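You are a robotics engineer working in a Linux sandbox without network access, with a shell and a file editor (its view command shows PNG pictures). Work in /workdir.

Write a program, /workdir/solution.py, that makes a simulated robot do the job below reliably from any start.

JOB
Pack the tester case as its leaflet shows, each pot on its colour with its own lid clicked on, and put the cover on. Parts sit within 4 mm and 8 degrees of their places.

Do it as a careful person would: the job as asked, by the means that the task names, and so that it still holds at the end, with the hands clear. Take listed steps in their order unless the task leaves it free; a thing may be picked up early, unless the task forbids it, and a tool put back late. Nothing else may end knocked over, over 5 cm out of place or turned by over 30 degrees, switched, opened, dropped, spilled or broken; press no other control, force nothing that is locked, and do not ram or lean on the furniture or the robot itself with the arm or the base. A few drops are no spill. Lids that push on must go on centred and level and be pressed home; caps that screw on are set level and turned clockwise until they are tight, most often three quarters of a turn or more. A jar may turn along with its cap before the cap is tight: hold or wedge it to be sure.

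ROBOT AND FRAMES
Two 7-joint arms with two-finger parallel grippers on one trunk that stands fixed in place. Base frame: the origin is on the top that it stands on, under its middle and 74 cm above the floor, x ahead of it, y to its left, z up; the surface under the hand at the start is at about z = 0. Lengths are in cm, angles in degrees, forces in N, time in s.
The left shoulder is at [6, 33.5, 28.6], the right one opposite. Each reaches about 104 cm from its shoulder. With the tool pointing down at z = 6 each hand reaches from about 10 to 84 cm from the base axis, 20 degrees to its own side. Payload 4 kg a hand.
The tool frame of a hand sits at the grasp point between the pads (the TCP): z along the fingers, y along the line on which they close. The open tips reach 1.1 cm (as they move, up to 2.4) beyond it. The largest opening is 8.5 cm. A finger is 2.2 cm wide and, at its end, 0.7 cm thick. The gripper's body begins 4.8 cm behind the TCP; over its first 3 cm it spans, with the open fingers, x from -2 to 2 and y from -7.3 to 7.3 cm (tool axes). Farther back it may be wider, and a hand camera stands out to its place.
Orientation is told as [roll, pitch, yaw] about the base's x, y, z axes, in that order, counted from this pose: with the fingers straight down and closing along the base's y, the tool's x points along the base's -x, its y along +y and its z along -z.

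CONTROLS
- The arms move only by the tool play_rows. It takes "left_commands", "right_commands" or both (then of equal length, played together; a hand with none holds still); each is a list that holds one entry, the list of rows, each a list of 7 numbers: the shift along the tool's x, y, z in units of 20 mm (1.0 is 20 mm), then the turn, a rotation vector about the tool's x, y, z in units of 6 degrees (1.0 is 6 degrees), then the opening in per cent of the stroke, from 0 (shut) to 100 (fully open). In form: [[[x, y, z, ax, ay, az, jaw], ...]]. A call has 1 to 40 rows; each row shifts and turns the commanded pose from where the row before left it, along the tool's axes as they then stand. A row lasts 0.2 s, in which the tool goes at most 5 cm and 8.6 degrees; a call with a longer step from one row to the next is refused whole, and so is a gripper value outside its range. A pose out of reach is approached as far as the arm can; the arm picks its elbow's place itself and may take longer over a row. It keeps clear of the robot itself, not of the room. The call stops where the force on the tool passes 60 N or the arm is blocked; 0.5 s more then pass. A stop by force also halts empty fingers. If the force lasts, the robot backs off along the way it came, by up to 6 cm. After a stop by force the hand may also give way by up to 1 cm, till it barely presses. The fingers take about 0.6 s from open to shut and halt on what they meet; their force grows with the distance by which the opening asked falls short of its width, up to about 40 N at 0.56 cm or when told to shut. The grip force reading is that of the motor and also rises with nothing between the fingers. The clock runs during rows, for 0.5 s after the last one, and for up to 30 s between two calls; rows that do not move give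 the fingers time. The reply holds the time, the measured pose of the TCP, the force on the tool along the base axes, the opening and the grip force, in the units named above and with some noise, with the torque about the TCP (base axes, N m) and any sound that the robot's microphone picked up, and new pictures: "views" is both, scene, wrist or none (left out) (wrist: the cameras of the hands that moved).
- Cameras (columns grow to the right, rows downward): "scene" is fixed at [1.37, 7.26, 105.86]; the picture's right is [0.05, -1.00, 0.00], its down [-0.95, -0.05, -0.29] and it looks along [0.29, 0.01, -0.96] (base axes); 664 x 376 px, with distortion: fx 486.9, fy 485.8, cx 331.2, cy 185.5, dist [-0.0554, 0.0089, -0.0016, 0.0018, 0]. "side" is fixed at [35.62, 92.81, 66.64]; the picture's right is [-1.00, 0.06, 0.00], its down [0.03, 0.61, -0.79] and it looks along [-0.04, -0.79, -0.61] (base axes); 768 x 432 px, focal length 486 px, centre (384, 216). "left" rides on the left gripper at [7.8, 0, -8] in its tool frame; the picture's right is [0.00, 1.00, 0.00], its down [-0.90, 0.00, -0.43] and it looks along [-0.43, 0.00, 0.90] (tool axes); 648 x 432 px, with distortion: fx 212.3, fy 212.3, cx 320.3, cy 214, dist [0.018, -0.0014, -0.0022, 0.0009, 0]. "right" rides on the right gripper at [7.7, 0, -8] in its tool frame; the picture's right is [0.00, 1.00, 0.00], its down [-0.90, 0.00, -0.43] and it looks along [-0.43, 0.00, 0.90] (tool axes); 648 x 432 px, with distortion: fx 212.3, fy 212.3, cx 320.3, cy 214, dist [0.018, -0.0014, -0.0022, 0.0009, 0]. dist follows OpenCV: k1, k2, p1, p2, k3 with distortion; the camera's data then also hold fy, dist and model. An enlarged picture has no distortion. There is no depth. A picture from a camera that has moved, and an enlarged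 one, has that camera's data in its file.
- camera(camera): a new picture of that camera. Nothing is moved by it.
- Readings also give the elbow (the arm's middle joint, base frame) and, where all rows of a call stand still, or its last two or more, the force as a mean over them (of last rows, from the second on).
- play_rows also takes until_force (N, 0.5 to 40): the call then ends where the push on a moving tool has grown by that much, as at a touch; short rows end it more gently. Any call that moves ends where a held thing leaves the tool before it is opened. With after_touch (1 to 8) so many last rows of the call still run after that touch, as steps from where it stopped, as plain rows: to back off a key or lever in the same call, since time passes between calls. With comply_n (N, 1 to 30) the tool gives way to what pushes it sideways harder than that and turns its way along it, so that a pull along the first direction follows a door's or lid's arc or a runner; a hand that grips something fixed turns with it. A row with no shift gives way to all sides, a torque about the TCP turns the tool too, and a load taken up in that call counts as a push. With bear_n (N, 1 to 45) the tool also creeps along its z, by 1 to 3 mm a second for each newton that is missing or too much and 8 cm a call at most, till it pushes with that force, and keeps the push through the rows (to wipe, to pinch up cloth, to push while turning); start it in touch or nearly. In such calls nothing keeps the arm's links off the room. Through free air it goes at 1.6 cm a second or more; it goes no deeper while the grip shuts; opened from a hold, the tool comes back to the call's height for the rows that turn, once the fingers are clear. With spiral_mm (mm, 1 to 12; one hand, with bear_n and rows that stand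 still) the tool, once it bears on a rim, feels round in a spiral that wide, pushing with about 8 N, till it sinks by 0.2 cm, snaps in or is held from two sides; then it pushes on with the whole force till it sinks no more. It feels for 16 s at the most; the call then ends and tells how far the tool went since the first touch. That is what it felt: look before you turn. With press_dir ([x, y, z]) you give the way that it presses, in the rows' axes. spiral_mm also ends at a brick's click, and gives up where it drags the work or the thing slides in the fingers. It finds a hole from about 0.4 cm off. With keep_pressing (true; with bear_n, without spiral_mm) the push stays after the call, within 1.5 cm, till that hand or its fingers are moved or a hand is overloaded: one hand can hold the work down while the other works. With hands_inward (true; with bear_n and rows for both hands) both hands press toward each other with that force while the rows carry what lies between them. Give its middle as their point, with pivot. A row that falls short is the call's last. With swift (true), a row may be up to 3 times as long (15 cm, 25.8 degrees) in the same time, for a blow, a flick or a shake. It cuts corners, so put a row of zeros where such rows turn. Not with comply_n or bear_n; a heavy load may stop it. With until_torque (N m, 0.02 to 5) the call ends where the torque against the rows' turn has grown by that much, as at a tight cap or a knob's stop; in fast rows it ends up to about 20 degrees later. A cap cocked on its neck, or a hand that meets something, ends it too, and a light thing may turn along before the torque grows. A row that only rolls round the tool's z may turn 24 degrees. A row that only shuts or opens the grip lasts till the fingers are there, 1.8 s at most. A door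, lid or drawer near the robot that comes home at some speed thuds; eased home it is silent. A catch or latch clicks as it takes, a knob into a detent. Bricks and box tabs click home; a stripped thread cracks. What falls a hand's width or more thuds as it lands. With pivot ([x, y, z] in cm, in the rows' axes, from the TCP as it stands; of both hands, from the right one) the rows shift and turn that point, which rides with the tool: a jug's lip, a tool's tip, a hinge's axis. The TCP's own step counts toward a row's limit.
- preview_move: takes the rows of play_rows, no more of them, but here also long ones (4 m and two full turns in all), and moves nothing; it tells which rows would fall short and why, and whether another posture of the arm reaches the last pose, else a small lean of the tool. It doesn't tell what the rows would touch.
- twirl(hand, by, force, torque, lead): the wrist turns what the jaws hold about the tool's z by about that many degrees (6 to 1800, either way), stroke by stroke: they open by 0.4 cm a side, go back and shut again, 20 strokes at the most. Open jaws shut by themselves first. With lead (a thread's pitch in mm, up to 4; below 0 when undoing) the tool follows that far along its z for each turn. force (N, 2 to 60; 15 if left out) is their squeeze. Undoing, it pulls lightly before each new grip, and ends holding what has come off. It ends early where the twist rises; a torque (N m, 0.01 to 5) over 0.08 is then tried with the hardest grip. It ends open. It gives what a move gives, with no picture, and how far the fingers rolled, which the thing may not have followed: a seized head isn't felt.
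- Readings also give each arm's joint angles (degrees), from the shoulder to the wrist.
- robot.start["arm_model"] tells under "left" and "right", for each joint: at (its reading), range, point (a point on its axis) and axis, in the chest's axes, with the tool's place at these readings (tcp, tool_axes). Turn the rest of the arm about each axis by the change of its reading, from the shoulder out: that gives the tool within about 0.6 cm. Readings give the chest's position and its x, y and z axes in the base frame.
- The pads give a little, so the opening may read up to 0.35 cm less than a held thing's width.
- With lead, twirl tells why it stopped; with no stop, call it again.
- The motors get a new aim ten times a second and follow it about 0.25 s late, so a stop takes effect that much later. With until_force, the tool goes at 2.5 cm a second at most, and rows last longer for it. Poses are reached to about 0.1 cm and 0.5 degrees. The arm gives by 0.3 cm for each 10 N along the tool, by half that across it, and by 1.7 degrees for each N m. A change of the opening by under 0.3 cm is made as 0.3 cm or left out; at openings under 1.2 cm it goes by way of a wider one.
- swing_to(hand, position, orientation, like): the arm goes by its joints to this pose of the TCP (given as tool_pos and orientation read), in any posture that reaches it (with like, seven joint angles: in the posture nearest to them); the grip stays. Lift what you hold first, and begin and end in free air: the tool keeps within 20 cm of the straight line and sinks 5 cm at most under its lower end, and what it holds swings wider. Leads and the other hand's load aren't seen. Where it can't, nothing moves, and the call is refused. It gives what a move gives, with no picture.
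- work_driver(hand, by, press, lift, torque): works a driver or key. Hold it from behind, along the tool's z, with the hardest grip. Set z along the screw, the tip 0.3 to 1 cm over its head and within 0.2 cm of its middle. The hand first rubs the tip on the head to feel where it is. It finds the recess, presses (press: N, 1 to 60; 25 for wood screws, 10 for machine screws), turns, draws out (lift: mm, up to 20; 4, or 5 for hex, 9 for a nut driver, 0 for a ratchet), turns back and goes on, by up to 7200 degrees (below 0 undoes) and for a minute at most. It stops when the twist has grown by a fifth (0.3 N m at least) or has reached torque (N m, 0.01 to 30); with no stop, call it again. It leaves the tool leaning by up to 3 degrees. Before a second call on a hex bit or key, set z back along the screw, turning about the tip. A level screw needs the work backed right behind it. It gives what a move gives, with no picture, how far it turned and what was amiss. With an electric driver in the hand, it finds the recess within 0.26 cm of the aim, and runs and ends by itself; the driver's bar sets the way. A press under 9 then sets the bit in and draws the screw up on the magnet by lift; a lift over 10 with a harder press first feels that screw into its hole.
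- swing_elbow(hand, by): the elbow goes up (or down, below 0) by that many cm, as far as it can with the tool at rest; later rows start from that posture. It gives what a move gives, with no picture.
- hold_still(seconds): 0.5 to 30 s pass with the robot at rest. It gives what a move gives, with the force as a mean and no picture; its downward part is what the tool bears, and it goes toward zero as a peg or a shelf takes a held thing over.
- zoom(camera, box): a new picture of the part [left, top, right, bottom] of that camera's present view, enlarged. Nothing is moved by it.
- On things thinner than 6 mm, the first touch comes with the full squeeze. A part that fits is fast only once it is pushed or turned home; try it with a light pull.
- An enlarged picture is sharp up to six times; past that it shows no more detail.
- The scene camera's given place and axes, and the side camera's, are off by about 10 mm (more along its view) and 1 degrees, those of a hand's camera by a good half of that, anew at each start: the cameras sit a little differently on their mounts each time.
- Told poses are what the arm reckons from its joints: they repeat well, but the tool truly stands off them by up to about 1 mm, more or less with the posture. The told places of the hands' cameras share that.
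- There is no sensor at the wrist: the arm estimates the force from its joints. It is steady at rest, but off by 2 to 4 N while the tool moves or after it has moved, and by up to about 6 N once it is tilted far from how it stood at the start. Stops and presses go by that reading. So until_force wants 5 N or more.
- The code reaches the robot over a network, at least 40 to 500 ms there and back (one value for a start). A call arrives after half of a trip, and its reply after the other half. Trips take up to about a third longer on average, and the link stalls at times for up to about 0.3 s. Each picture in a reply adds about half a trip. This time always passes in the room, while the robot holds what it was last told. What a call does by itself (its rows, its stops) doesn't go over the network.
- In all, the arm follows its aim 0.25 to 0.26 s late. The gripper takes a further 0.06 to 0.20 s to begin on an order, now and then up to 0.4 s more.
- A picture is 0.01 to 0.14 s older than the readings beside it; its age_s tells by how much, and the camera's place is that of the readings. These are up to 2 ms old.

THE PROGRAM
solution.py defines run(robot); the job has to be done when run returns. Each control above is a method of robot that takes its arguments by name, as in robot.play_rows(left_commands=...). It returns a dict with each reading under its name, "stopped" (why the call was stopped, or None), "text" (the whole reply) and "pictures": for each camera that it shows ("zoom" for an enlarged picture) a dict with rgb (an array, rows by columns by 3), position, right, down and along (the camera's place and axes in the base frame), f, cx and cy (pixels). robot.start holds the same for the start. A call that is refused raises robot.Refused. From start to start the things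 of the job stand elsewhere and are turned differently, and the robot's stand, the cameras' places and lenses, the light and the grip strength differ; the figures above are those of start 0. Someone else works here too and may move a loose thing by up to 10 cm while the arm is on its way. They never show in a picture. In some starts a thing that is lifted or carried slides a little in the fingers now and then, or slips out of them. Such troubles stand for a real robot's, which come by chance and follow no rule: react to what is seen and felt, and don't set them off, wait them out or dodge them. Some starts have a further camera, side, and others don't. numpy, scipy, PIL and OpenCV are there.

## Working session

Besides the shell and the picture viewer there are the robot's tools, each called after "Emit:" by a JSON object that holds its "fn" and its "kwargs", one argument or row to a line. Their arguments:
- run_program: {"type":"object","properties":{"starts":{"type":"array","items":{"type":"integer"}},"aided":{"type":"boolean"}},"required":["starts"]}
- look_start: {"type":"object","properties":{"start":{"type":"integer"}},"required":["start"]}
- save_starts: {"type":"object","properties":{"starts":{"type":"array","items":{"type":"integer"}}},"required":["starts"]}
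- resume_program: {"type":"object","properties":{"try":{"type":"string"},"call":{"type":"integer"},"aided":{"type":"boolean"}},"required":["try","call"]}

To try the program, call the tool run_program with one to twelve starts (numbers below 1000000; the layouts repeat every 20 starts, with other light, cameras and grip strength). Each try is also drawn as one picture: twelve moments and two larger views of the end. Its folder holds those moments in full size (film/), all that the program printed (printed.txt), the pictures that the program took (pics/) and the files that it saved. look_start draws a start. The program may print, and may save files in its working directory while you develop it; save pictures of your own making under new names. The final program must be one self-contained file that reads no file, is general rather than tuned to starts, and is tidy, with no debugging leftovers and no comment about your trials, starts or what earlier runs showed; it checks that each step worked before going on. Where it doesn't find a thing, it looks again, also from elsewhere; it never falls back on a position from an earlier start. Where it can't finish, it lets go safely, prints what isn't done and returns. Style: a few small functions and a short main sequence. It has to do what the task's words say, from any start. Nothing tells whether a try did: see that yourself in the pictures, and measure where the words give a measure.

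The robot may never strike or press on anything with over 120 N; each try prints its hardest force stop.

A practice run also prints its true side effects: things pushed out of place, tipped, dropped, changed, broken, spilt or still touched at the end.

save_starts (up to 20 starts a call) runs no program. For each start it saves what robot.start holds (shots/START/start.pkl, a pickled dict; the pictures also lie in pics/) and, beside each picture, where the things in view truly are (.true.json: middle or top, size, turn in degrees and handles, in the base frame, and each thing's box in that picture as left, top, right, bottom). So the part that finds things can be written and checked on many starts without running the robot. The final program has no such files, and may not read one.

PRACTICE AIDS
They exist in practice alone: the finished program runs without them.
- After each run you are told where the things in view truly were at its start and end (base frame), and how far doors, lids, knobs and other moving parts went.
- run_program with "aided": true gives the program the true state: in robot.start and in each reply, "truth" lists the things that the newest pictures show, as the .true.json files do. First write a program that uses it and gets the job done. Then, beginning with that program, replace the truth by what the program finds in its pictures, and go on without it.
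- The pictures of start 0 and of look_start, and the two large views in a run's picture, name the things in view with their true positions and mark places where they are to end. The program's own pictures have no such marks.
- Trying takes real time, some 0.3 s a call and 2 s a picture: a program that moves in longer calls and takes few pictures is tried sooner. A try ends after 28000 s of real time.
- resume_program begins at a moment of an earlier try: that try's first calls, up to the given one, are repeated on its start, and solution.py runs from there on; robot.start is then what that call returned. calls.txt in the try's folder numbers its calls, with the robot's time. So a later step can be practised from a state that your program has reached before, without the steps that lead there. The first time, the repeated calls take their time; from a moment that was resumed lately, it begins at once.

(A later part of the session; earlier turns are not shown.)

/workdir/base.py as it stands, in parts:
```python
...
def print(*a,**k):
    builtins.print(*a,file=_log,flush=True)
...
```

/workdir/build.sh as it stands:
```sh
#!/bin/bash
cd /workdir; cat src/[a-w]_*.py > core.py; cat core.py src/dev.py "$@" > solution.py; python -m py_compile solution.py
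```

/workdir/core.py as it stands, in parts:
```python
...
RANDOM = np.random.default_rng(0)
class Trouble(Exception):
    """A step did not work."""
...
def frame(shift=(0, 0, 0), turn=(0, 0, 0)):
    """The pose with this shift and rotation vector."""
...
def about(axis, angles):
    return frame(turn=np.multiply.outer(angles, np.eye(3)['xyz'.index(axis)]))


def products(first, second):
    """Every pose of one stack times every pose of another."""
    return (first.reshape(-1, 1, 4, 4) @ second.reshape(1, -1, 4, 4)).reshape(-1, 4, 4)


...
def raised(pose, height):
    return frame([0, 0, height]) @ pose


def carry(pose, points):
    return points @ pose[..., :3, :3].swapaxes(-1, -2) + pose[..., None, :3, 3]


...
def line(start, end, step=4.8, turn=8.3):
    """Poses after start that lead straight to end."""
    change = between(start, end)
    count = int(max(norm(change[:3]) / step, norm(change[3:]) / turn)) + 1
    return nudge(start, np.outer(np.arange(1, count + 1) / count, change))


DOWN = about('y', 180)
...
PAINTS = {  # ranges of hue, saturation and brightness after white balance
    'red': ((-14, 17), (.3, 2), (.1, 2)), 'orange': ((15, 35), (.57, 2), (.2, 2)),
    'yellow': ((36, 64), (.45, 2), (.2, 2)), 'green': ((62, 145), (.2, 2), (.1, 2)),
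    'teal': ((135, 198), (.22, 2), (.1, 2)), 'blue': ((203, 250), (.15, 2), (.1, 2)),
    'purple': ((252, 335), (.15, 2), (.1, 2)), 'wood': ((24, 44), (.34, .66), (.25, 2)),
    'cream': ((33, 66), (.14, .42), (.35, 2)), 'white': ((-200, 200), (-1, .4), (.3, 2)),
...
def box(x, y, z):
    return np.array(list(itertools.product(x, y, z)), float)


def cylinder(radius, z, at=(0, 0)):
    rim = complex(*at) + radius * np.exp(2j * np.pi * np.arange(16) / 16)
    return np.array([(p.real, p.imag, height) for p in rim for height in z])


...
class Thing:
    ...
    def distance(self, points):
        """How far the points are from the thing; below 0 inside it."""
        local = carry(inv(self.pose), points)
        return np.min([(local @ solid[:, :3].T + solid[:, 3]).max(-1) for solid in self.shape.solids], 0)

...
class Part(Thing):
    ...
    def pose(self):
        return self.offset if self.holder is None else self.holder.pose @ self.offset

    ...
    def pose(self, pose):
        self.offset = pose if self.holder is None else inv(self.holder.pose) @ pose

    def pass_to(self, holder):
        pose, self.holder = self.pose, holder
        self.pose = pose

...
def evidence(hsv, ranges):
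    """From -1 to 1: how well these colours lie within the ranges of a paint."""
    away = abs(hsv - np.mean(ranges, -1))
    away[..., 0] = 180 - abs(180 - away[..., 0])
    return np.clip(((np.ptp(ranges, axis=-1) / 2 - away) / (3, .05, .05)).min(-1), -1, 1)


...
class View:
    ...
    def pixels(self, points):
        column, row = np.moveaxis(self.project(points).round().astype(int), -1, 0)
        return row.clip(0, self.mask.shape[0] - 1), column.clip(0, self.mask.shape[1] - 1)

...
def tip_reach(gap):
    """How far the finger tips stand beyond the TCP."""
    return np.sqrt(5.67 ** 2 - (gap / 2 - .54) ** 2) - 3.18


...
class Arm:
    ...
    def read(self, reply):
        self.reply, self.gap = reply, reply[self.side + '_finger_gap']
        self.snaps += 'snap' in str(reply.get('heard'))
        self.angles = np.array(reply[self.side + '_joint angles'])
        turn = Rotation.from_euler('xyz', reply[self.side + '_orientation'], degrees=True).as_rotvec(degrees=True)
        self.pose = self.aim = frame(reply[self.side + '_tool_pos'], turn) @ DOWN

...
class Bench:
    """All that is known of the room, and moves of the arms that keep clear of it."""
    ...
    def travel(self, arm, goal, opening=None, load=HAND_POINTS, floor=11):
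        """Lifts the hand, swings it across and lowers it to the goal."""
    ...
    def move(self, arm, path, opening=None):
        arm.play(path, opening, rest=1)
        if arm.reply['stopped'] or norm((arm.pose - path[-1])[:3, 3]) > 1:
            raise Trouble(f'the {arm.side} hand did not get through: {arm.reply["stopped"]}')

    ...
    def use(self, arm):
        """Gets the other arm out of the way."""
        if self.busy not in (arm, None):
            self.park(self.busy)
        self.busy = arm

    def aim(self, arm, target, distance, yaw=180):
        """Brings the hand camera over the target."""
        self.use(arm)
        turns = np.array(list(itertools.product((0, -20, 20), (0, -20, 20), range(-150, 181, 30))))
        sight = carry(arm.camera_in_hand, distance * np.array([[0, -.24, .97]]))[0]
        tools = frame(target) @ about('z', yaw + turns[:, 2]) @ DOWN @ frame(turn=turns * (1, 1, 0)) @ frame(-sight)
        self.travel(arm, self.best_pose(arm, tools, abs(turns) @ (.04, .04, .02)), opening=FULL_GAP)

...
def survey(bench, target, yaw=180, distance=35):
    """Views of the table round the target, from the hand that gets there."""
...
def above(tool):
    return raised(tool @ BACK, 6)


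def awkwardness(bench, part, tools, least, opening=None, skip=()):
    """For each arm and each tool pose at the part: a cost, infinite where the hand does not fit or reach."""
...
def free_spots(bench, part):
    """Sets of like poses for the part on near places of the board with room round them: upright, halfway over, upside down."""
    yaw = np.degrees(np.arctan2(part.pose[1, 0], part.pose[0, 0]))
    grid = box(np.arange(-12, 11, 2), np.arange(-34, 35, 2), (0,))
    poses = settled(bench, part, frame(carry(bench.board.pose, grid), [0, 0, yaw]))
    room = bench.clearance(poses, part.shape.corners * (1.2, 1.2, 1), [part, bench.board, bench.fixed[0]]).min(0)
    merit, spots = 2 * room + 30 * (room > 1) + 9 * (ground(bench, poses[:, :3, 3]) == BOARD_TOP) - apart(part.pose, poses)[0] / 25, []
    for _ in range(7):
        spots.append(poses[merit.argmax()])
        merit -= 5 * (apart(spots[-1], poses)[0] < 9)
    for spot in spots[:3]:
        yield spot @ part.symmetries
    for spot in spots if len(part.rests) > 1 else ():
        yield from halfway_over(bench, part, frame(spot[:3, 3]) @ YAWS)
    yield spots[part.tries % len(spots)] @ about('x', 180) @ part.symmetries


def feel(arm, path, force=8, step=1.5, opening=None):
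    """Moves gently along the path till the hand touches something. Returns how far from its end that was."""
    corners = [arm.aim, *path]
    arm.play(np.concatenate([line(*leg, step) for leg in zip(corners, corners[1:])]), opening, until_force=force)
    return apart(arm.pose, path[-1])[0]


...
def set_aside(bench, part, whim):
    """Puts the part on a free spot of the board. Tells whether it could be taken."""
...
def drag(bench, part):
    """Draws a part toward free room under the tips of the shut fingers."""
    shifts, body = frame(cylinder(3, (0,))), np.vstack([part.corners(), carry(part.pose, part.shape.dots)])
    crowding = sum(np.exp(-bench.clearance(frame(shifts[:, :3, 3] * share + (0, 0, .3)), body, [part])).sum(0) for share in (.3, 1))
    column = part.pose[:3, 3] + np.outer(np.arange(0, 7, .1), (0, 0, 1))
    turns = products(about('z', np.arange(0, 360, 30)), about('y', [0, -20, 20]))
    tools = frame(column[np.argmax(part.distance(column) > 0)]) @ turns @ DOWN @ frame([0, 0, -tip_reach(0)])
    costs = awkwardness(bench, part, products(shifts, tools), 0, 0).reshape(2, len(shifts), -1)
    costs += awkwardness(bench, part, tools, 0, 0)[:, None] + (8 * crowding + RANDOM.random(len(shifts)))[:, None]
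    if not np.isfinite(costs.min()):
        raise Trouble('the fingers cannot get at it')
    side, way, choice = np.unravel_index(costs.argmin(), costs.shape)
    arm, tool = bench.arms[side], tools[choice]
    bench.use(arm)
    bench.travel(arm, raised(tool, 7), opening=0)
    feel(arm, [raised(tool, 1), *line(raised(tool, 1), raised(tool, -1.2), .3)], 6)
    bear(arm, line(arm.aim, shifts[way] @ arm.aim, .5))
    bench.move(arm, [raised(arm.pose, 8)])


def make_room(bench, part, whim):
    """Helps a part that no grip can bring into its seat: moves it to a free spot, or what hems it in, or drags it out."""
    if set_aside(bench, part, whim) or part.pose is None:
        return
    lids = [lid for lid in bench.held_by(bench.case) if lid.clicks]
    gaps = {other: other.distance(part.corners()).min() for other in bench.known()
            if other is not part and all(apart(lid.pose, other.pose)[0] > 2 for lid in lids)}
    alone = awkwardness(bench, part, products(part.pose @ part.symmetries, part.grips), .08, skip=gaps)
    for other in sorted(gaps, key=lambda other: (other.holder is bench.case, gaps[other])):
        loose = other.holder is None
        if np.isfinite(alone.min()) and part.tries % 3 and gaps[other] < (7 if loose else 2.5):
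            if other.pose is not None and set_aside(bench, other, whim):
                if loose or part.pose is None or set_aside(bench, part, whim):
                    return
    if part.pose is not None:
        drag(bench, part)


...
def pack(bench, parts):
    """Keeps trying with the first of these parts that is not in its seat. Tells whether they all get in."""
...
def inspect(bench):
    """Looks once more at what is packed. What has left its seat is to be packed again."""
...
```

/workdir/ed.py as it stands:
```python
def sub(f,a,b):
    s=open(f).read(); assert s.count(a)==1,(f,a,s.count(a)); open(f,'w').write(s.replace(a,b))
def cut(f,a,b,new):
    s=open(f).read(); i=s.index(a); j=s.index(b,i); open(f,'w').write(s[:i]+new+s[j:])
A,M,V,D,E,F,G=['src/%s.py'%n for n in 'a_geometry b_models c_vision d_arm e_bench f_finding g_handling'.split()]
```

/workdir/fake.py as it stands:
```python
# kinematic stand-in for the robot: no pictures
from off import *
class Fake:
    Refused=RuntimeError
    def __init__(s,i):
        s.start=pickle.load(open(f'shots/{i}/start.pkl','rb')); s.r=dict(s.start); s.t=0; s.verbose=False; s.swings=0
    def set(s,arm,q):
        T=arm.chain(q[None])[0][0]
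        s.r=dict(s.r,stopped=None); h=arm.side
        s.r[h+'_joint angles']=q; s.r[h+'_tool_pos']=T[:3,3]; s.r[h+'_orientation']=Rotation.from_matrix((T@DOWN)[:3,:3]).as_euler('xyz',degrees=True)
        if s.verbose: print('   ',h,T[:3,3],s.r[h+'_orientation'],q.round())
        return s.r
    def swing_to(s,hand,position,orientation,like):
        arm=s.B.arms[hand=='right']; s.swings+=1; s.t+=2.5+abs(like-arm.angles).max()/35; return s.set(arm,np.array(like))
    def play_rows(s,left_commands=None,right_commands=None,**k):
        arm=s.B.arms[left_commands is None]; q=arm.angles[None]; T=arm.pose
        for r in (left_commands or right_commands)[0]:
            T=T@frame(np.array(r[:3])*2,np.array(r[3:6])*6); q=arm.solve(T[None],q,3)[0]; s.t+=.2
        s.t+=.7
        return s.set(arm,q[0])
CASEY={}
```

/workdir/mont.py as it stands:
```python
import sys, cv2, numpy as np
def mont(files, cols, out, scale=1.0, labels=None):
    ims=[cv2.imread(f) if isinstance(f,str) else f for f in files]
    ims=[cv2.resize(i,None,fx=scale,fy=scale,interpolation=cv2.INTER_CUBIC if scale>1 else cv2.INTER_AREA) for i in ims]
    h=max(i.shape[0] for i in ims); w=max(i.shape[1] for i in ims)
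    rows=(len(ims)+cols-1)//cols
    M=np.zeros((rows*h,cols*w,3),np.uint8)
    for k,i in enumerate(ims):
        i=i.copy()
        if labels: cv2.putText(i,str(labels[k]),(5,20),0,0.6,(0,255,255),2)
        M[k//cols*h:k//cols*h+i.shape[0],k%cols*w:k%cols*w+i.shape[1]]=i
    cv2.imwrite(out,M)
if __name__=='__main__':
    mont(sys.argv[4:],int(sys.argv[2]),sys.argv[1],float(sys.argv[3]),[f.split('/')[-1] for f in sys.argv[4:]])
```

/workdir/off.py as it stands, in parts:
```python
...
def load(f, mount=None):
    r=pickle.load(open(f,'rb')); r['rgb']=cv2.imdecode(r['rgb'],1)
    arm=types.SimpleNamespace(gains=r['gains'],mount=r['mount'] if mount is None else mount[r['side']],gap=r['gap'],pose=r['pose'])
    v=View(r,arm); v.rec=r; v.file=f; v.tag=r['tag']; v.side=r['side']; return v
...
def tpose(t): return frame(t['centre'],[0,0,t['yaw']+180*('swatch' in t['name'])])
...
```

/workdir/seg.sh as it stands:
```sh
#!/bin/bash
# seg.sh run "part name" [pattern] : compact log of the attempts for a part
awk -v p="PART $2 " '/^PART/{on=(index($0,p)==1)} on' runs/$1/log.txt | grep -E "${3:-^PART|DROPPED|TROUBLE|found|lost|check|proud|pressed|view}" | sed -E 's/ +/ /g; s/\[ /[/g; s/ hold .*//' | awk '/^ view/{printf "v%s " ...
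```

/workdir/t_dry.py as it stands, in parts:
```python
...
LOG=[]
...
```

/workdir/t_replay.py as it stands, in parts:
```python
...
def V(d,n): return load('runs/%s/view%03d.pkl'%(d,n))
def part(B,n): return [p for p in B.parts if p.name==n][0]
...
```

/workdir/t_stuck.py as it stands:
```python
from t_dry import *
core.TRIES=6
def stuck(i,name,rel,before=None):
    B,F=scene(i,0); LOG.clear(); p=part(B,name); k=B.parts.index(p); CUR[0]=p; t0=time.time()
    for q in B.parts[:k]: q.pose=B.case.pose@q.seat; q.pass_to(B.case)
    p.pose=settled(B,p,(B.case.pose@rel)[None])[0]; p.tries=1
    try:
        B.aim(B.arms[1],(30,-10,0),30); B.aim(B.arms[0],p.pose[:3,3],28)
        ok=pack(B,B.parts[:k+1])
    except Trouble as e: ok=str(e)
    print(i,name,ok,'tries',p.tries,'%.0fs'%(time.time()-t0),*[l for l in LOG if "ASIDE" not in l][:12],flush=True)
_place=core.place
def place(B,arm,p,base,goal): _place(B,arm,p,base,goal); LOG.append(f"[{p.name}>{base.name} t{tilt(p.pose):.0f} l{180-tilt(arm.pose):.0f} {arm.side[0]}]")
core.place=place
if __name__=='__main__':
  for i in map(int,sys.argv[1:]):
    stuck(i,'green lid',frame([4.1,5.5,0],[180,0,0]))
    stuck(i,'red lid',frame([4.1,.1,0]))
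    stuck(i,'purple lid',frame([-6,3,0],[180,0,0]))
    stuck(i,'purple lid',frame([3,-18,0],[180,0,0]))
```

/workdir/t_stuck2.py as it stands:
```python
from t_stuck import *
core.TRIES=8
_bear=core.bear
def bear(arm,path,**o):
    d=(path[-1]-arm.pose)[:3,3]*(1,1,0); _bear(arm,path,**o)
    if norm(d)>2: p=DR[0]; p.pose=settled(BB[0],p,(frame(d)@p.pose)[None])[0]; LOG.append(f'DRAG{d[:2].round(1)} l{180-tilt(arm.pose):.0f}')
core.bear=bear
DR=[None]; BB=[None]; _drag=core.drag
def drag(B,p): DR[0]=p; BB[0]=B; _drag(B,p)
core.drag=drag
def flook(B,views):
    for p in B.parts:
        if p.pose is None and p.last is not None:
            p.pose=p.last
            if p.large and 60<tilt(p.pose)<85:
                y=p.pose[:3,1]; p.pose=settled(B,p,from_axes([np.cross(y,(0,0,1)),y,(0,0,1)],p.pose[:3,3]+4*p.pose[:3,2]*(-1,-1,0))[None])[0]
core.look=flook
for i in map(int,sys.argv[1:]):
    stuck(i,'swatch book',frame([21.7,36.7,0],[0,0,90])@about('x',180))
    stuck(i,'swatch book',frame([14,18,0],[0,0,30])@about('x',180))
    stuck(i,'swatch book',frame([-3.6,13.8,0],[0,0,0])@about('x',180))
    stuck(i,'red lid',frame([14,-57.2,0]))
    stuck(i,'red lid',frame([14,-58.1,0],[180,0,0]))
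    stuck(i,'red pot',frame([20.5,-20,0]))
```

```bash
cd /workdir && export OMP_NUM_THREADS=1 OPENBLAS_NUM_THREADS=1 && python - <<'E'
from ed import *
sub(G,"""    yaw = np.degrees(np.arctan2(part.pose[1, 0], part.pose[0, 0]))
    grid =""","""    grid =""")
sub(G,"[0, 0, yaw]))","[0, 0, np.copysign(90, part.pose[1, 0])]))")
sub('t_stuck.py',"B.aim(B.arms[0],p.pose[:3,3],28)","survey(B,p.pose[:3,3]*(1,1,0),180,28) or LOG.append('NOSURVEY')")
E
./build.sh; (python t_stuck2.py 9 14 > tmp/o1.txt 2>&1 & python t_stuck2.py 0 11 > tmp/o2.txt 2>&1; wait); cat tmp/o1.txt tmp/o2.txt | cut -c1-330
```

```text
9 swatch book True tries 4 14s DRAG[-3.  0.] l0 swatch b:l3/0s [swatch book>board t75 l55 l] [swatch book>case t0 l0 l]
9 swatch book True tries 5 22s [cover>board t0 l0 l] [swatch book>board t180 l0 l] [swatch book>board t75 l55 l] [swatch book>case t0 l0 l]
9 swatch book True tries 7 42s DRAG[2.8 1.1] l20 [cover>board t0 l0 l] [swatch book>board t180 l0 r] [swatch book>board t180 l0 r] [swatch book>board t75 l55 r] [swatch book>case t0 l0 r]
9 red lid True tries 3 7s [red lid>board t0 l25 r] [red lid>case t0 l12 l]
red lid: the fingers cannot get at it
red lid: the fingers cannot get at it
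red lid: the fingers cannot get at it
red lid: the fingers cannot get at it
red lid: the fingers cannot get at it
red lid: the fingers cannot get at it
red lid: the fingers cannot get at it
9 red lid False tries 8 65s
9 red pot True tries 2 3s [red pot>case t0 l0 l]
14 swatch book True tries 4 14s DRAG[-3.  0.] l0 swatch b:l5/0s [swatch book>board t75 l55 l] [swatch book>case t0 l0 l]
14 swatch book True tries 7 59s [brush>board t0 l0 l] [brush>board t0 l0 l] DRAG[-2.8  1.1] l0 [swatch book>board t180 l0 r] [swatch book>board t75 l55 r] [swatch book>case t0 l0 r]
14 swatch book True tries 4 15s DRAG[-2.1  2.1] l20 [swatch book>board t75 l55 l] [swatch book>case t0 l0 l]
red lid: the right hand cannot get there
14 red lid True tries 3 31s red lid:r5/4s [red lid>case t0 l25 r] red lid:r5/24s
red lid: the fingers cannot get at it
red lid: the fingers cannot get at it
red lid: the fingers cannot get at it
red lid: the fingers cannot get at it
red lid: the fingers cannot get at it
red lid: the fingers cannot get at it
red lid: the fingers cannot get at it
14 red lid False tries 8 63s
14 red pot True tries 2 2s [red pot>case t0 l0 l]
0 swatch book True tries 4 14s DRAG[-3.  0.] l0 swatch b:l4/0s [swatch book>board t75 l55 l] [swatch book>case t0 l0 l]
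0 swatch book True tries 5 25s [brush>board t0 l0 l] [swatch book>board t180 l0 l] [swatch book>board t75 l55 l] [swatch book>case t0 l0 r]
0 swatch book True tries 7 42s DRAG[2.8 1.1] l20 [cover>board t0 l0 l] [swatch book>board t180 l0 r] [swatch book>board t180 l0 r] [swatch book>board t75 l55 r] [swatch book>case t0 l0 r]
red lid: the right hand cannot get there
red lid: the right hand cannot get there
0 red lid True tries 4 39s red lid:r4/4s [red lid>case t0 l25 r] red lid:rFAIL/31s red lid:r4/0s red lid:r3/0s
red lid: the fingers cannot get at it
red lid: the fingers cannot get at it
red lid: the fingers cannot get at it
red lid: the fingers cannot get at it
red lid: the fingers cannot get at it
red lid: the fingers cannot get at it
red lid: the fingers cannot get at it
0 red lid False tries 8 68s
0 red pot True tries 2 2s [red pot>case t0 l0 l]
11 swatch book True tries 4 13s DRAG[-2.8 -1.1] l0 swatch b:l5/0s [swatch book>board t75 l55 l] [swatch book>case t0 l0 l]
11 swatch book True tries 6 35s [cover>board t0 l15 l] [brush>board t0 l0 l] [swatch book>board t180 l0 l] [swatch book>board t75 l55 l] [swatch book>case t0 l0 l]
11 swatch book False tries 8 65s DRAG[2.8 1.1] l20 DRAG[ 3. -0.] l20 DRAG[-3. -0.] l20 DRAG[ 3. -0.] l20 DRAG[-3. -0.] l20 DRAG[-3.  0.] l20 DRAG[3. 0.] l20
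11 red lid True tries 2 3s red lid:r3/0s [red lid>case t0 l25 r]
red lid: the fingers cannot get at it
red lid: the fingers cannot get at it
red lid: the fingers cannot get at it
red lid: the fingers cannot get at it
red lid: the fingers cannot get at it
red lid: the fingers cannot get at it
red lid: the fingers cannot get at it
11 red lid False tries 8 61s
11 red pot True tries 2 2s [red pot>case t0 l0 l]
```

```bash
cd /workdir && export OMP_NUM_THREADS=1 OPENBLAS_NUM_THREADS=1 && python - <<'E'
from ed import *
sub(G,"""    turns = products(about('z', np.arange(0, 360, 30)), about('y', [0, -20, 20]))
    tools = frame(column[np.argmax(part.distance(column) > 0)]) @ turns @ DOWN @ frame([0, 0, -tip_reach(0)])
    costs = awkwardness(bench, part, products(shifts, tools), 0, 0).reshape(2, len(shifts), -1)
    costs += awkwardness(bench, part, tools, 0, 0)[:, None] + (8 * crowding + RANDOM.random(len(shifts)))[:, None]
    if not np.isfinite(costs.min()):
        raise Trouble('the fingers cannot get at it')
    side, way, choice = np.unravel_index(costs.argmin(), costs.shape)
    arm, tool = bench.arms[side], tools[choice]
    bench.use(arm)
    bench.travel(arm, raised(tool, 7), opening=0)
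    feel(arm, [raised(tool, 1), *line(raised(tool, 1), raised(tool, -1.2), .3)], 6)
    bear(arm, line(arm.aim, shifts[way] @ arm.aim, .5))
    bench.move(arm, [raised(arm.pose, 8)])
""","""    turns = products(about('z', np.arange(0, 360, 30)), about('y', [0, -20, 20, -35, 35]))
    on_top = frame(column[np.argmax(part.distance(column) > 0)]) @ turns @ DOWN @ frame([0, 0, -tip_reach(0)])
    for way in ways[np.argsort(crowding + RANDOM.random(len(ways)) / 8)[:6]]:
        tools = frame(way * part.width / 6) @ on_top
        costs = awkwardness(bench, part, tools, 0, 0) + awkwardness(bench, part, frame(3 * way) @ tools, 0, 0)
        if np.isfinite(costs.min()):
            side, choice = np.unravel_index(costs.argmin(), costs.shape)
            arm, tool = bench.arms[side], tools[choice]
            bench.use(arm)
            bench.travel(arm, above(tool), opening=0)
            feel(arm, [raised(tool, 1), *line(raised(tool, 1), raised(tool, -1.2), .3)], 6)
            bear(arm, line(arm.aim, frame(3 * way) @ arm.aim, .5))
            return bench.move(arm, [raised(arm.pose, 8)])
    raise Trouble('the fingers cannot get at it')
""")
sub(G,"""    shifts, body = frame(cylinder(3, (0,))), np.vstack""","""    ways, body = cylinder(1, (0,)), np.vstack""")
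sub(G,"frame(shifts[:, :3, 3] * share + (0, 0, .3)), body, [part])).sum(0) for share in (.3, 1))","frame(ways * far + (0, 0, .3)), body, [part])).sum(0) for far in (1, 3))")
sub(G,"""    alone = awkwardness(bench, part, products(part.pose @ part.symmetries, part.grips), .08, skip=gaps)
    for other in sorted(gaps, key=lambda other: (other.holder is bench.case, gaps[other])):
        loose = other.holder is None
        if np.isfinite(alone.min()) and part.tries % 3 and gaps[other] < (7 if loose else 2.5):
            if other.pose is not None and set_aside(bench, other, whim):
                if loose or part.pose is None or set_aside(bench, part, whim):
                    return
""","""    alone = awkwardness(bench, part, products(part.pose @ part.symmetries, part.grips), .08, skip=gaps)
    hemmed_in = (False, np.isfinite(alone.min()), True)[part.tries % 3]
    for other in sorted(gaps, key=lambda other: (other.holder is bench.case, gaps[other])) if hemmed_in else ():
        loose = other.holder is None
        if gaps[other] < (7 if loose else 2.5) and other.pose is not None and set_aside(bench, other, whim):
            if loose or part.pose is None or set_aside(bench, part, whim):
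                return
""")
E
./build.sh; (python t_stuck2.py 9 > tmp/o1.txt 2>&1 & python t_stuck2.py 11 > tmp/o2.txt 2>&1; wait); cat tmp/o1.txt tmp/o2.txt | cut -c1-330
cat > mkresume.py <<'E'
# mkresume.py run call : writes tmp/x_resume.py, which restores the belief of that run at that call
import sys,glob,pickle
d,call=sys.argv[1],int(sys.argv[2]); start=int(d.split('start')[1])
R=[pickle.load(open(f,'rb')) for f in sorted(glob.glob('runs/%s/view*.pkl'%d))]
nxt=[r for r in R if r['call']>=call][0]
cam={r['side']:(r['mount'],r['gains']) for r in R if r['tag']!='start' and r['call']<=nxt['call']}
S=pickle.load(open(f'shots/{start}/start.pkl','rb'))
pickle.dump(dict(belief=nxt['belief'],cam=cam,start=S,side=nxt['side']),open('tmp/resume.pkl','wb'))
open('tmp/x_resume.py','w').write('''
def _run(robot):
    R=pickle.load(open('/workdir/tmp/resume.pkl','rb')); now=robot.start; robot.start=R['start']
    bench=Bench(robot); b=R['belief']; bench.case.pose=b['case']; bench.board.pose=bench.room.pose=b['board']
    for a in bench.arms: a.read(now); a.mount,a.gains=R['cam'][a.side]; a.parked=a.angles; a.opening=a.gap
    bench.busy=min(bench.arms,key=lambda a:a.pose[2,3])
    for p,(pose,h,last) in zip(bench.parts,b['parts']):
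        p.pose=pose; p.last=last; p.sure=1.5; p.tries=int(pose is None)
        if h=='case': p.pass_to(bench.case)
    *contents,cover=bench.parts
    if pack(bench,contents[:UPTO]) and UPTO>17:
        inspect(bench); pack(bench,[*contents,cover])
    bench.use(None)
    print('left',[p.name for p in bench.parts if p.holder is not bench.case],[p.tries for p in bench.parts])
UPTO=%d
'''%int(sys.argv[3]))
E
```

```text
9 swatch book True tries 4 12s DRAG[-3.  0.] l0 swatch b:l3/0s [swatch book>board t75 l55 l] [swatch book>case t0 l0 l]
9 swatch book True tries 5 21s [cover>board t0 l0 l] [swatch book>board t180 l0 l] [swatch book>board t75 l55 l] [swatch book>case t0 l0 l]
9 swatch book True tries 7 42s DRAG[2.8 1.1] l20 [cover>board t0 l0 l] [swatch book>board t180 l0 r] [swatch book>board t180 l0 r] [swatch book>board t75 l55 r] [swatch book>case t0 l0 r]
9 red lid True tries 3 8s [red lid>board t0 l25 r] [red lid>case t0 l12 l]
9 red lid True tries 5 20s DRAG[0. 3.] l35 [red lid>board t90 l45 r] [red lid>board t0 l45 r] [red lid>case t0 l0 l]
9 red pot True tries 2 3s [red pot>case t0 l0 l]
11 swatch book True tries 4 12s DRAG[-3.  0.] l0 swatch b:l4/1s [swatch book>board t75 l55 l] [swatch book>case t0 l0 l]
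11 swatch book True tries 6 33s cover:l3/0s [cover>board t0 l15 l] [brush>board t0 l0 l] [swatch book>board t180 l0 l] swatch b:l3/0s [swatch book>board t75 l55 l] [swatch book>case t0 l0 l]
11 swatch book True tries 7 43s DRAG[-2.8  1.1] l20 [cover>board t0 l15 l] DRAG[2.1 2.1] l20 cover:l3/0s [cover>board t0 l15 l] [swatch book>board t75 l55 l] swatch b:r3/1s [swatch book>case t0 l25 r]
11 red lid True tries 2 3s red lid:r4/0s [red lid>case t0 l25 r]
11 red lid True tries 6 39s DRAG[0. 3.] l35 [red lid>board t180 l25 r] red lid:r5/1s [red lid>board t90 l45 r] red lid:r6/1s [red lid>board t0 l45 r] red lid:r3/0s red lid:r3/0s [red lid>case t0 l0 r]
11 red pot True tries 2 2s [red pot>case t0 l0 l]
```

Emit:
{"fn": "save_starts", "kwargs": {
  "starts": [49,54]
}}

```text
shots/49: start.pkl, pics/000_scene.true.json, pics/000_right.true.json, pics/000_left.true.json, pics/000_side.true.json
shots/54: start.pkl, pics/000_scene.true.json, pics/000_right.true.json, pics/000_left.true.json, pics/000_side.true.json
```

```bash
cd /workdir && python mkresume.py 020_start49 342 18 && ./build.sh tmp/x_resume.py && sed -n 340,344p runs/020_start49/calls.txt
```

```text
340 801.2 s play_rows
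341 802.8 s play_rows
342 804.1 s play_rows
343 810.1 s swing_to
344 811.3 s play_rows
```

Emit:
{"fn": "resume_program", "kwargs": {
  "try": "020_start49",
  "call": 342,
  "aided": true
}}

```text
start 49: the program ran to its end; ended at 914 s after 31 calls; force stops 0; side effects: tc fan is still touched; picture: runs/024_start49/film.png
truly, at the start (base frame, cm): red tester middle [32.6, -18.2, 2.9], turned 48.0 degrees; orange tester middle [19.0, -9.0, 2.4], turned -68.0 degrees; yellow tester middle [30.8, -25.0, 2.9], turned -58.0 degrees; green tester middle [16.2, 8.5, 2.0], turned 51.0 degrees; blue tester middle [48.8, 18.4, 2.9], turned -21.0 degrees; purple tester middle [23.7, -15.6, 2.9], turned -153.0 degrees; mini roller middle [51.3, 36.8, 3.4], turned 144.0 degrees; mini brush middle [33.7, -3.0, 1.5], turned 79.0 degrees; mini roller middle [48.2, 6.3, 3.4], turned -90.0 degrees; mini brush middle [50.7, 26.8, 1.5], turned -93.0 degrees; swatch book middle [50.2, 51.4, 1.6], turned -79.0 degrees; case cover middle [30.6, 45.5, 5.0], turned 103.0 degrees; red lid middle [39.6, -17.3, 1.5], turned 134.0 degrees; orange lid middle [51.0, -25.9, 1.5], turned -56.0 degrees; yellow lid middle [49.9, -5.1, 1.5], turned 70.0 degrees; green lid middle [42.5, -9.6, 1.5], turned -81.0 degrees
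truly, at the end (base frame, cm): red tester middle [38.6, 23.7, 3.9], turned -151.0 degrees; orange tester middle [38.6, 18.3, 3.9], turned -89.0 degrees; yellow tester middle [38.6, 12.9, 3.9], turned 99.0 degrees; green tester middle [33.2, 23.7, 3.9], turned 125.0 degrees; blue tester middle [33.2, 18.3, 3.9], turned -6.0 degrees; purple tester middle [33.2, 12.9, 3.9], turned 124.0 degrees; mini roller middle [38.7, 7.2, 4.4], turned 103.0 degrees; mini brush middle [33.7, -3.0, 1.5], turned 79.0 degrees; mini roller middle [33.2, 7.2, 4.4], turned -109.0 degrees; mini brush middle [50.7, 26.8, 1.5], turned -93.0 degrees; swatch book middle [46.5, 53.3, 6.9], turned -79.0 degrees; case cover middle [30.6, 45.5, 5.0], turned 103.0 degrees; red lid middle [38.6, 23.7, 5.7], turned 106.0 degrees; orange lid middle [38.6, 18.3, 5.7], turned 12.0 degrees; yellow lid middle [38.6, 12.9, 5.7], turned -77.0 degrees; green lid middle [33.2, 23.7, 5.7], turned 3.0 degrees
^^^
  File "solution.py", line 1282, in place
    log('   proud', round(proud(), 2), 'hold', P6(part.offset), np.round(part.held_fit, 2), 'case', P6(bench.case.pose), np.round(bench.case_fit, 2))
                                                                                                                                  ^^^^^^^^^^^^^^
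AttributeError: 'Bench' object has no attribute 'case_fit'
```

```bash
cd /workdir && echo "Bench.case_fit = 0" >> src/dev.py && ./build.sh tmp/x_resume.py && cut -c1-190 runs/024_start49/log.txt | head -60
```

```text
  view 0 start f=212
  view 1 start f=212
  view 2 start f=212
  view 3 start f=212
  view 4 start f=212
  view 5 start f=212
PART swatch book 1 None
  [1] 810.5 swing l n=0  [48.37, 51.13, 19.4] [0.1, 0.0, -179.9] F [-0.6, -1.3, 1.4] gap 0.59  
  [2] 812.1 play_ l n=2  [48.36, 51.28, 19.4] [0.1, 0.0, -179.9] F [-1.0, -0.2, 0.8] gap 8.5  
  view 6 swatch book f=212
  view 7 swatch book f=416
   found swatch book 1.36 [53.57 51.87  1.76] tilt 174.0 moved 10.89 TRUE-err [ 0.07 -0.13  0.16] tilt 6/180
   look 3.6s missing []
  [5] 834.2 swing l n=0  [53.1, 51.83, 13.96] [0.0, 0.0, 0.1] F [-0.6, 0.1, 0.3] gap 8.5  
  [6] 835.9 play_ l n=2  [53.02, 51.94, 14.1] [0.0, -0.1, 0.1] F [0.0, -0.6, 1.3] gap 0.0  
  [7] 841.5 play_ l n=14 {'until_force': 6} [53.03, 51.93, 4.69] [0.0, 0.0, 0.1] F [-1.7, -0.4, 1.5] gap 0.0 stopped in row 14 (left hand): the force on the tool changed by as much as was as
  [8] 843.6 play_ l n=7 {'bear_n': 8} [50.25, 52.02, 4.69] [0.2, -0.4, 0.1] F [2.4, 0.4, 6.5] gap 0.0  
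  [9] 845.0 play_ l n=3  [50.08, 51.96, 12.28] [0.0, -0.1, 0.1] F [-0.9, -0.5, -0.3] gap 0.0  
PART swatch book 2 None
  [10] 846.3 play_ l n=2  [50.03, 51.97, 13.46] [0.0, -0.1, 0.1] F [-0.4, -0.2, 0.5] gap 0.0  
  [11] 859.6 swing l n=0  [52.81, 53.64, 19.36] [-0.1, 0.0, 110.2] F [-0.2, -0.5, 0.0] gap 0.0  
  [12] 860.7 play_ l n=2  [52.78, 53.7, 19.49] [-0.1, 0.0, 109.6] F [-0.1, 0.1, -0.1] gap 8.5  
  view 8 swatch book f=212
  view 9 swatch book f=265
   found swatch book 1.01 [51.01 52.69  1.69] tilt 179.0 moved 2.69 TRUE-err [0.11 0.69 0.09] tilt 1/180
   look 5.7s missing []
  [15] 881.4 swing l n=0  [50.57, 45.08, 16.95] [1.0, 48.8, -92.3] F [-1.7, -0.3, -0.8] gap 8.47  
  [16] 882.8 play_ l n=3  [50.55, 45.11, 11.78] [1.0, 49.2, -91.9] F [-1.6, 0.3, -0.1] gap 5.98  
  view 10 swatch book f=430
   found swatch book 1.4 [51.1  51.97  1.73] tilt 178.0 moved 0.73 TRUE-err [ 0.2  -0.03  0.13] tilt 2/180
   look 1.0s missing []
  [18] 886.2 play_ l n=2  [50.72, 44.34, 11.9] [1.4, 48.4, -91.6] F [-2.0, 0.8, -0.1] gap 3.53  
  [19] 890.5 play_ l n=7 {'until_force': 8} [50.74, 46.64, 3.88] [1.3, 48.4, -91.6] F [-1.7, 0.3, -1.1] gap 3.53  
  [20] 891.9 play_ l n=1  [50.87, 46.63, 3.94] [1.4, 48.4, -91.6] F [-1.2, 1.0, 1.5] gap 3.01  
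  [21] 893.6 play_ l n=4  [50.84, 46.66, 14.36] [1.4, 48.4, -91.6] F [-0.5, 0.5, -0.8] gap 3.01  
   REFUSED swing_to {'hand': 'left', 'position': [47.081863920796906, 49.856753628953655, 21.957737656026595], 'orientation': [-0.5183149200068967, -55.01985336217839, 100.48017466388923], '
  [22] 899.4 swing l n=0  [49.16, 48.47, 18.13] [-51.9, 0.8, -176.4] F [-2.2, 0.5, -1.9] gap 3.01  
  [23] 904.8 swing l n=0  [47.11, 49.81, 21.94] [-0.7, -55.1, 100.8] F [-1.3, 0.8, -0.7] gap 3.01  
  [24] 906.0 play_ l n=2  [47.07, 49.94, 18.48] [-0.1, -55.0, 99.8] F [-1.7, 1.4, -0.6] gap 3.01  
  view 11 swatch book f=212
  view 12 swatch book f=370
   sight  [ 0.05 -0.   -0.08] [ 1. -0. -0.] [ 0.9  88.82 -1.  ] TRUE-err [ 0.07 -0.2  -0.  ] tilt 75/77
  [27] 910.6 play_ l n=5 {'until_force': 8} [47.15, 50.05, 12.84] [1.4, -55.0, 99.8] F [-1.3, 0.8, -0.2] gap 3.01  
  view 13 swatch book f=212
  view 14 swatch book f=365
   sight  [ 0.02 -0.02  0.17] [ 0. -0. -0.] [ 0.93 88.41 -1.  ] TRUE-err [ 0.01 -0.09 -0.15] tilt 75/77
  [30] 914.4 play_ l n=9 {'until_force': 6} [47.18, 49.85, 11.63] [1.3, -54.5, 99.9] F [-1.6, -0.6, 0.6] gap 3.01 stopped in row 9 (left hand): the force on the tool changed by as much as wa
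Traceback (most recent call last):
  File "solution.py", line 1546, in run
    try: _run(robot)
         ~~~~^^^^^^^
  File "solution.py", line 1564, in _run
    if pack(bench,contents[:UPTO]) and UPTO>17:
       ~~~~^^^^^^^^^^^^^^^^^^^^^^^
  File "solution.py", line 1443, in pack
    put_in(bench, part, min(part.tries, 2))
    ~~~~~~^^^^^^^^^^^^^^^^^^^^^^^^^^^^^^^^^
  File "solution.py", line 1396, in put_in
    make_room(bench, part, whim)
    ~~~~~~~~~^^^^^^^^^^^^^^^^^^^
```

Emit:
{"fn": "resume_program", "kwargs": {
  "try": "020_start49",
  "call": 342,
  "aided": true
}}

```text
start 49: the program ran to its end; ended at 1466 s after 229 calls; force stops 0; side effects: none; picture: runs/025_start49/film.png
truly, at the start (base frame, cm): red tester middle [32.6, -18.2, 2.9], turned 48.0 degrees; orange tester middle [19.0, -9.0, 2.4], turned -68.0 degrees; yellow tester middle [30.8, -25.0, 2.9], turned -58.0 degrees; green tester middle [16.2, 8.5, 2.0], turned 51.0 degrees; blue tester middle [48.8, 18.4, 2.9], turned -21.0 degrees; purple tester middle [23.7, -15.6, 2.9], turned -153.0 degrees; mini roller middle [51.3, 36.8, 3.4], turned 144.0 degrees; mini brush middle [33.7, -3.0, 1.5], turned 79.0 degrees; mini roller middle [48.2, 6.3, 3.4], turned -90.0 degrees; mini brush middle [50.7, 26.8, 1.5], turned -93.0 degrees; swatch book middle [50.2, 51.4, 1.6], turned -79.0 degrees; case cover middle [30.6, 45.5, 5.0], turned 103.0 degrees; red lid middle [39.6, -17.3, 1.5], turned 134.0 degrees; orange lid middle [51.0, -25.9, 1.5], turned -56.0 degrees; yellow lid middle [49.9, -5.1, 1.5], turned 70.0 degrees; green lid middle [42.5, -9.6, 1.5], turned -81.0 degrees
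truly, at the end (base frame, cm): red tester middle [38.6, 23.7, 3.9], turned -151.0 degrees; orange tester middle [38.6, 18.3, 3.9], turned -89.0 degrees; yellow tester middle [38.6, 12.9, 3.9], turned 99.0 degrees; green tester middle [33.2, 23.7, 3.9], turned 125.0 degrees; blue tester middle [33.2, 18.3, 3.9], turned -6.0 degrees; purple tester middle [33.2, 12.9, 3.9], turned 124.0 degrees; mini roller middle [38.7, 7.2, 4.4], turned 103.0 degrees; mini brush middle [33.7, -3.0, 1.5], turned 79.0 degrees; mini roller middle [33.2, 7.2, 4.4], turned -109.0 degrees; mini brush middle [50.7, 26.8, 1.5], turned -93.0 degrees; swatch book middle [41.3, -6.7, 1.6], turned -90.0 degrees; case cover middle [30.6, 45.5, 5.0], turned 103.0 degrees; red lid middle [38.6, 23.7, 5.7], turned 106.0 degrees; orange lid middle [38.6, 18.3, 5.7], turned 12.0 degrees; yellow lid middle [38.6, 12.9, 5.7], turned -77.0 degrees; green lid middle [33.2, 23.7, 5.7], turned 3.0 degrees
swatch book: it cannot be made out in the fingers
swatch book: it is no longer there
swatch book: it is no longer there
swatch book: it is no longer there
swatch book: it is no longer there
swatch book: it is no longer there
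swatch book: it is no longer there
swatch book: it is no longer there
swatch book: it is no longer there
swatch book: it is no longer there
left ['swatch book', 'brush', 'brush', 'cover'] [0, 0, 0, 0, 0, 0, 0, 0, 0, 0, 0, 0, 0, 0, 12, 0, 0, 0]
```

```bash
cd /workdir && ./seg.sh 025_start49 "swatch book" "^PART|TROUBLE|found|lost|check|proud|view|sight" | cut -c1-170 | head -50
```

```text
PART swatch book 1 None
v6 v7  found swatch book 1.24 [53.57 50.91 1.69] tilt 176.0 moved 10.95 TRUE-err [0.07 -1.09 0.09] tilt 4/180
PART swatch book 2 None
v8 v9  found swatch book 1.37 [51.46 53.07 1.81] tilt 177.0 moved 3.02 TRUE-err [0.06 0.07 0.21] tilt 3/180
v10  found swatch book 1.03 [51.46 52.3 1.7 ] tilt 178.0 moved 0.78 TRUE-err [0.06 -0.7 0.1 ] tilt 2/180
v11 v12  sight [-0.09 0.04 0.08] [0. -1. -0.] [0.57 76. -0.76] TRUE-err [0.03 -0.68 0.06] tilt 1/178
TROUBLE it cannot be made out in the fingers
v13 v14  sight SLID [-0.63 0. -0.01] [-2. 0. -0.] [0.88 73.11 -0.73] TRUE-err [0.06 -0.03 0.06] tilt 2/178
v15 v16  sight [-0.01 -0.01 0.01] [1. -0. 0.] [0.91 73.28 -0.73] TRUE-err [0.04 -0.07 -0.03] tilt 1/180
 proud 0.03
PART swatch book 3 None
v17 v18 v19 v20 v21 v22  found swatch book 1.13 [41.28 -6.75 1.63] tilt 180.0 moved 0.02 TRUE-err [-0.02 -0.05 0.03] tilt 0/180
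v23 v24 TROUBLE it is no longer there
PART swatch book 4 None
v25 v26 v27 v28 v29 v30 v31 v32 v33 v34 v35 v36  found swatch book 1.1 [41.2 -7.4 1.6] tilt 180.0 moved 0.65 TRUE-err [-0.1 -0.7 0. ] tilt 0/180
v37 v38 TROUBLE it is no longer there
PART swatch book 5 None
v39 v40 v41 v42 v43 v44  found swatch book 0.81 [41.22 -6.79 1.6 ] tilt 180.0 moved 0.61 TRUE-err [-0.08 -0.09 -0. ] tilt 0/180
v45 v46 TROUBLE it is no longer there
PART swatch book 6 None
v47 v48 v49 v50 v51 v52  found swatch book 1.23 [41.29 -6.5 1.6 ] tilt 180.0 moved 0.29 TRUE-err [-0.01 0.2 0. ] tilt 0/180
v53 v54 TROUBLE it is no longer there
PART swatch book 7 None
v55 v56 v57 v58 v59 v60  found swatch book 1.11 [41.28 -6.75 1.6 ] tilt 180.0 moved 0.25 TRUE-err [-0.02 -0.05 0. ] tilt 0/180
v61 v62 TROUBLE it is no longer there
PART swatch book 8 None
v63 v64 v65 v66 v67 v68  found swatch book 1.0 [41.23 -6.76 1.6 ] tilt 180.0 moved 0.06 TRUE-err [-0.07 -0.06 -0. ] tilt 0/180
v69 v70  found swatch book 1.37 [41.22 -6.87 1.6 ] tilt 180.0 moved 0.10 TRUE-err [-0.08 -0.17 -0. ] tilt 0/180
v71 v72 TROUBLE it is no longer there
PART swatch book 9 None
v73 v74 v75 v76 v77 v78  found swatch book 0.9 [41.31 -6.74 1.6 ] tilt 180.0 moved 0.15 TRUE-err [0.01 -0.04 -0. ] tilt 0/180
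v79 v80 TROUBLE it is no longer there
PART swatch book 10 None
v81 v82 v83 v84 v85 v86  found swatch book 1.23 [41.27 -6.78 1.6 ] tilt 180.0 moved 0.05 TRUE-err [-0.03 -0.08 -0. ] tilt 0/180
v87 v88 TROUBLE it is no longer there
PART swatch book 11 None
v89 v90 v91 v92 v93 v94  found swatch book 1.18 [41.3 -6.75 1.6 ] tilt 180.0 moved 0.04 TRUE-err [-0. -0.05 -0. ] tilt 0/180
v95 v96 TROUBLE it is no longer there
```

```bash
cd /workdir && export OMP_NUM_THREADS=1 && python - <<'E'
from t_replay import *
vs=[V('025_start49',n) for n in (10,12,18,20,23,24)]
grid([img(v) for v in vs])
for v in vs:
    t=[t for t in v.rec['truth'] if 'swatch' in t['name']][0]
    pts=carry(tpose(t),box((-4,0,4),(0,),(.7,))); at=v.pixels(pts); wood=np.median(v.hsv[evidence(v.hsv,PAINTS['wood'])*v.mask>0],0)
    print(v.hsv[at].tolist().__repr__()[:0],np.round(v.hsv[at],2).tolist(),v.glare[at],wood)
E
```

```text
 [[35.83000183105469, 0.20999999344348907, 0.8299999833106995], [35.380001068115234, 0.20000000298023224, 0.8500000238418579], [35.2599983215332, 0.20000000298023224, 0.9200000166893005]] [False False False] [33.51  0.44  0.78]
 [[35.75, 0.18000000715255737, 0.46000000834465027], [34.779998779296875, 0.23000000417232513, 0.3799999952316284], [34.36000061035156, 0.1899999976158142, 0.8399999737739563]] [False False False] [34.31  0.46  0.62]
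 [[39.0, 0.1899999976158142, 0.6200000047683716], [39.15999984741211, 0.20000000298023224, 0.7200000286102295], [37.81999969482422, 0.20000000298023224, 0.8100000023841858]] [False False False] [34.37  0.47  0.66]
 [[40.41999816894531, 0.20000000298023224, 0.5699999928474426], [35.900001525878906, 0.20000000298023224, 0.6600000262260437], [36.04999923706055, 0.20000000298023224, 0.7900000214576721]] [False False False] [34.46  0.47  0.64]
 [[40.58000183105469, 0.20000000298023224, 0.5600000023841858], [39.11000061035156, 0.1899999976158142, 0.6100000143051147], [36.209999084472656, 0.20000000298023224, 0.699999988079071]] [False False False] [34.33  0.47  0.71]
 [[37.7400016784668, 0.1899999976158142, 0.6700000166893005], [40.560001373291016, 0.1899999976158142, 0.699999988079071], [37.70000076293945, 0.20000000298023224, 0.7799999713897705]] [False False False] [34.07  0.46  0.81]
```

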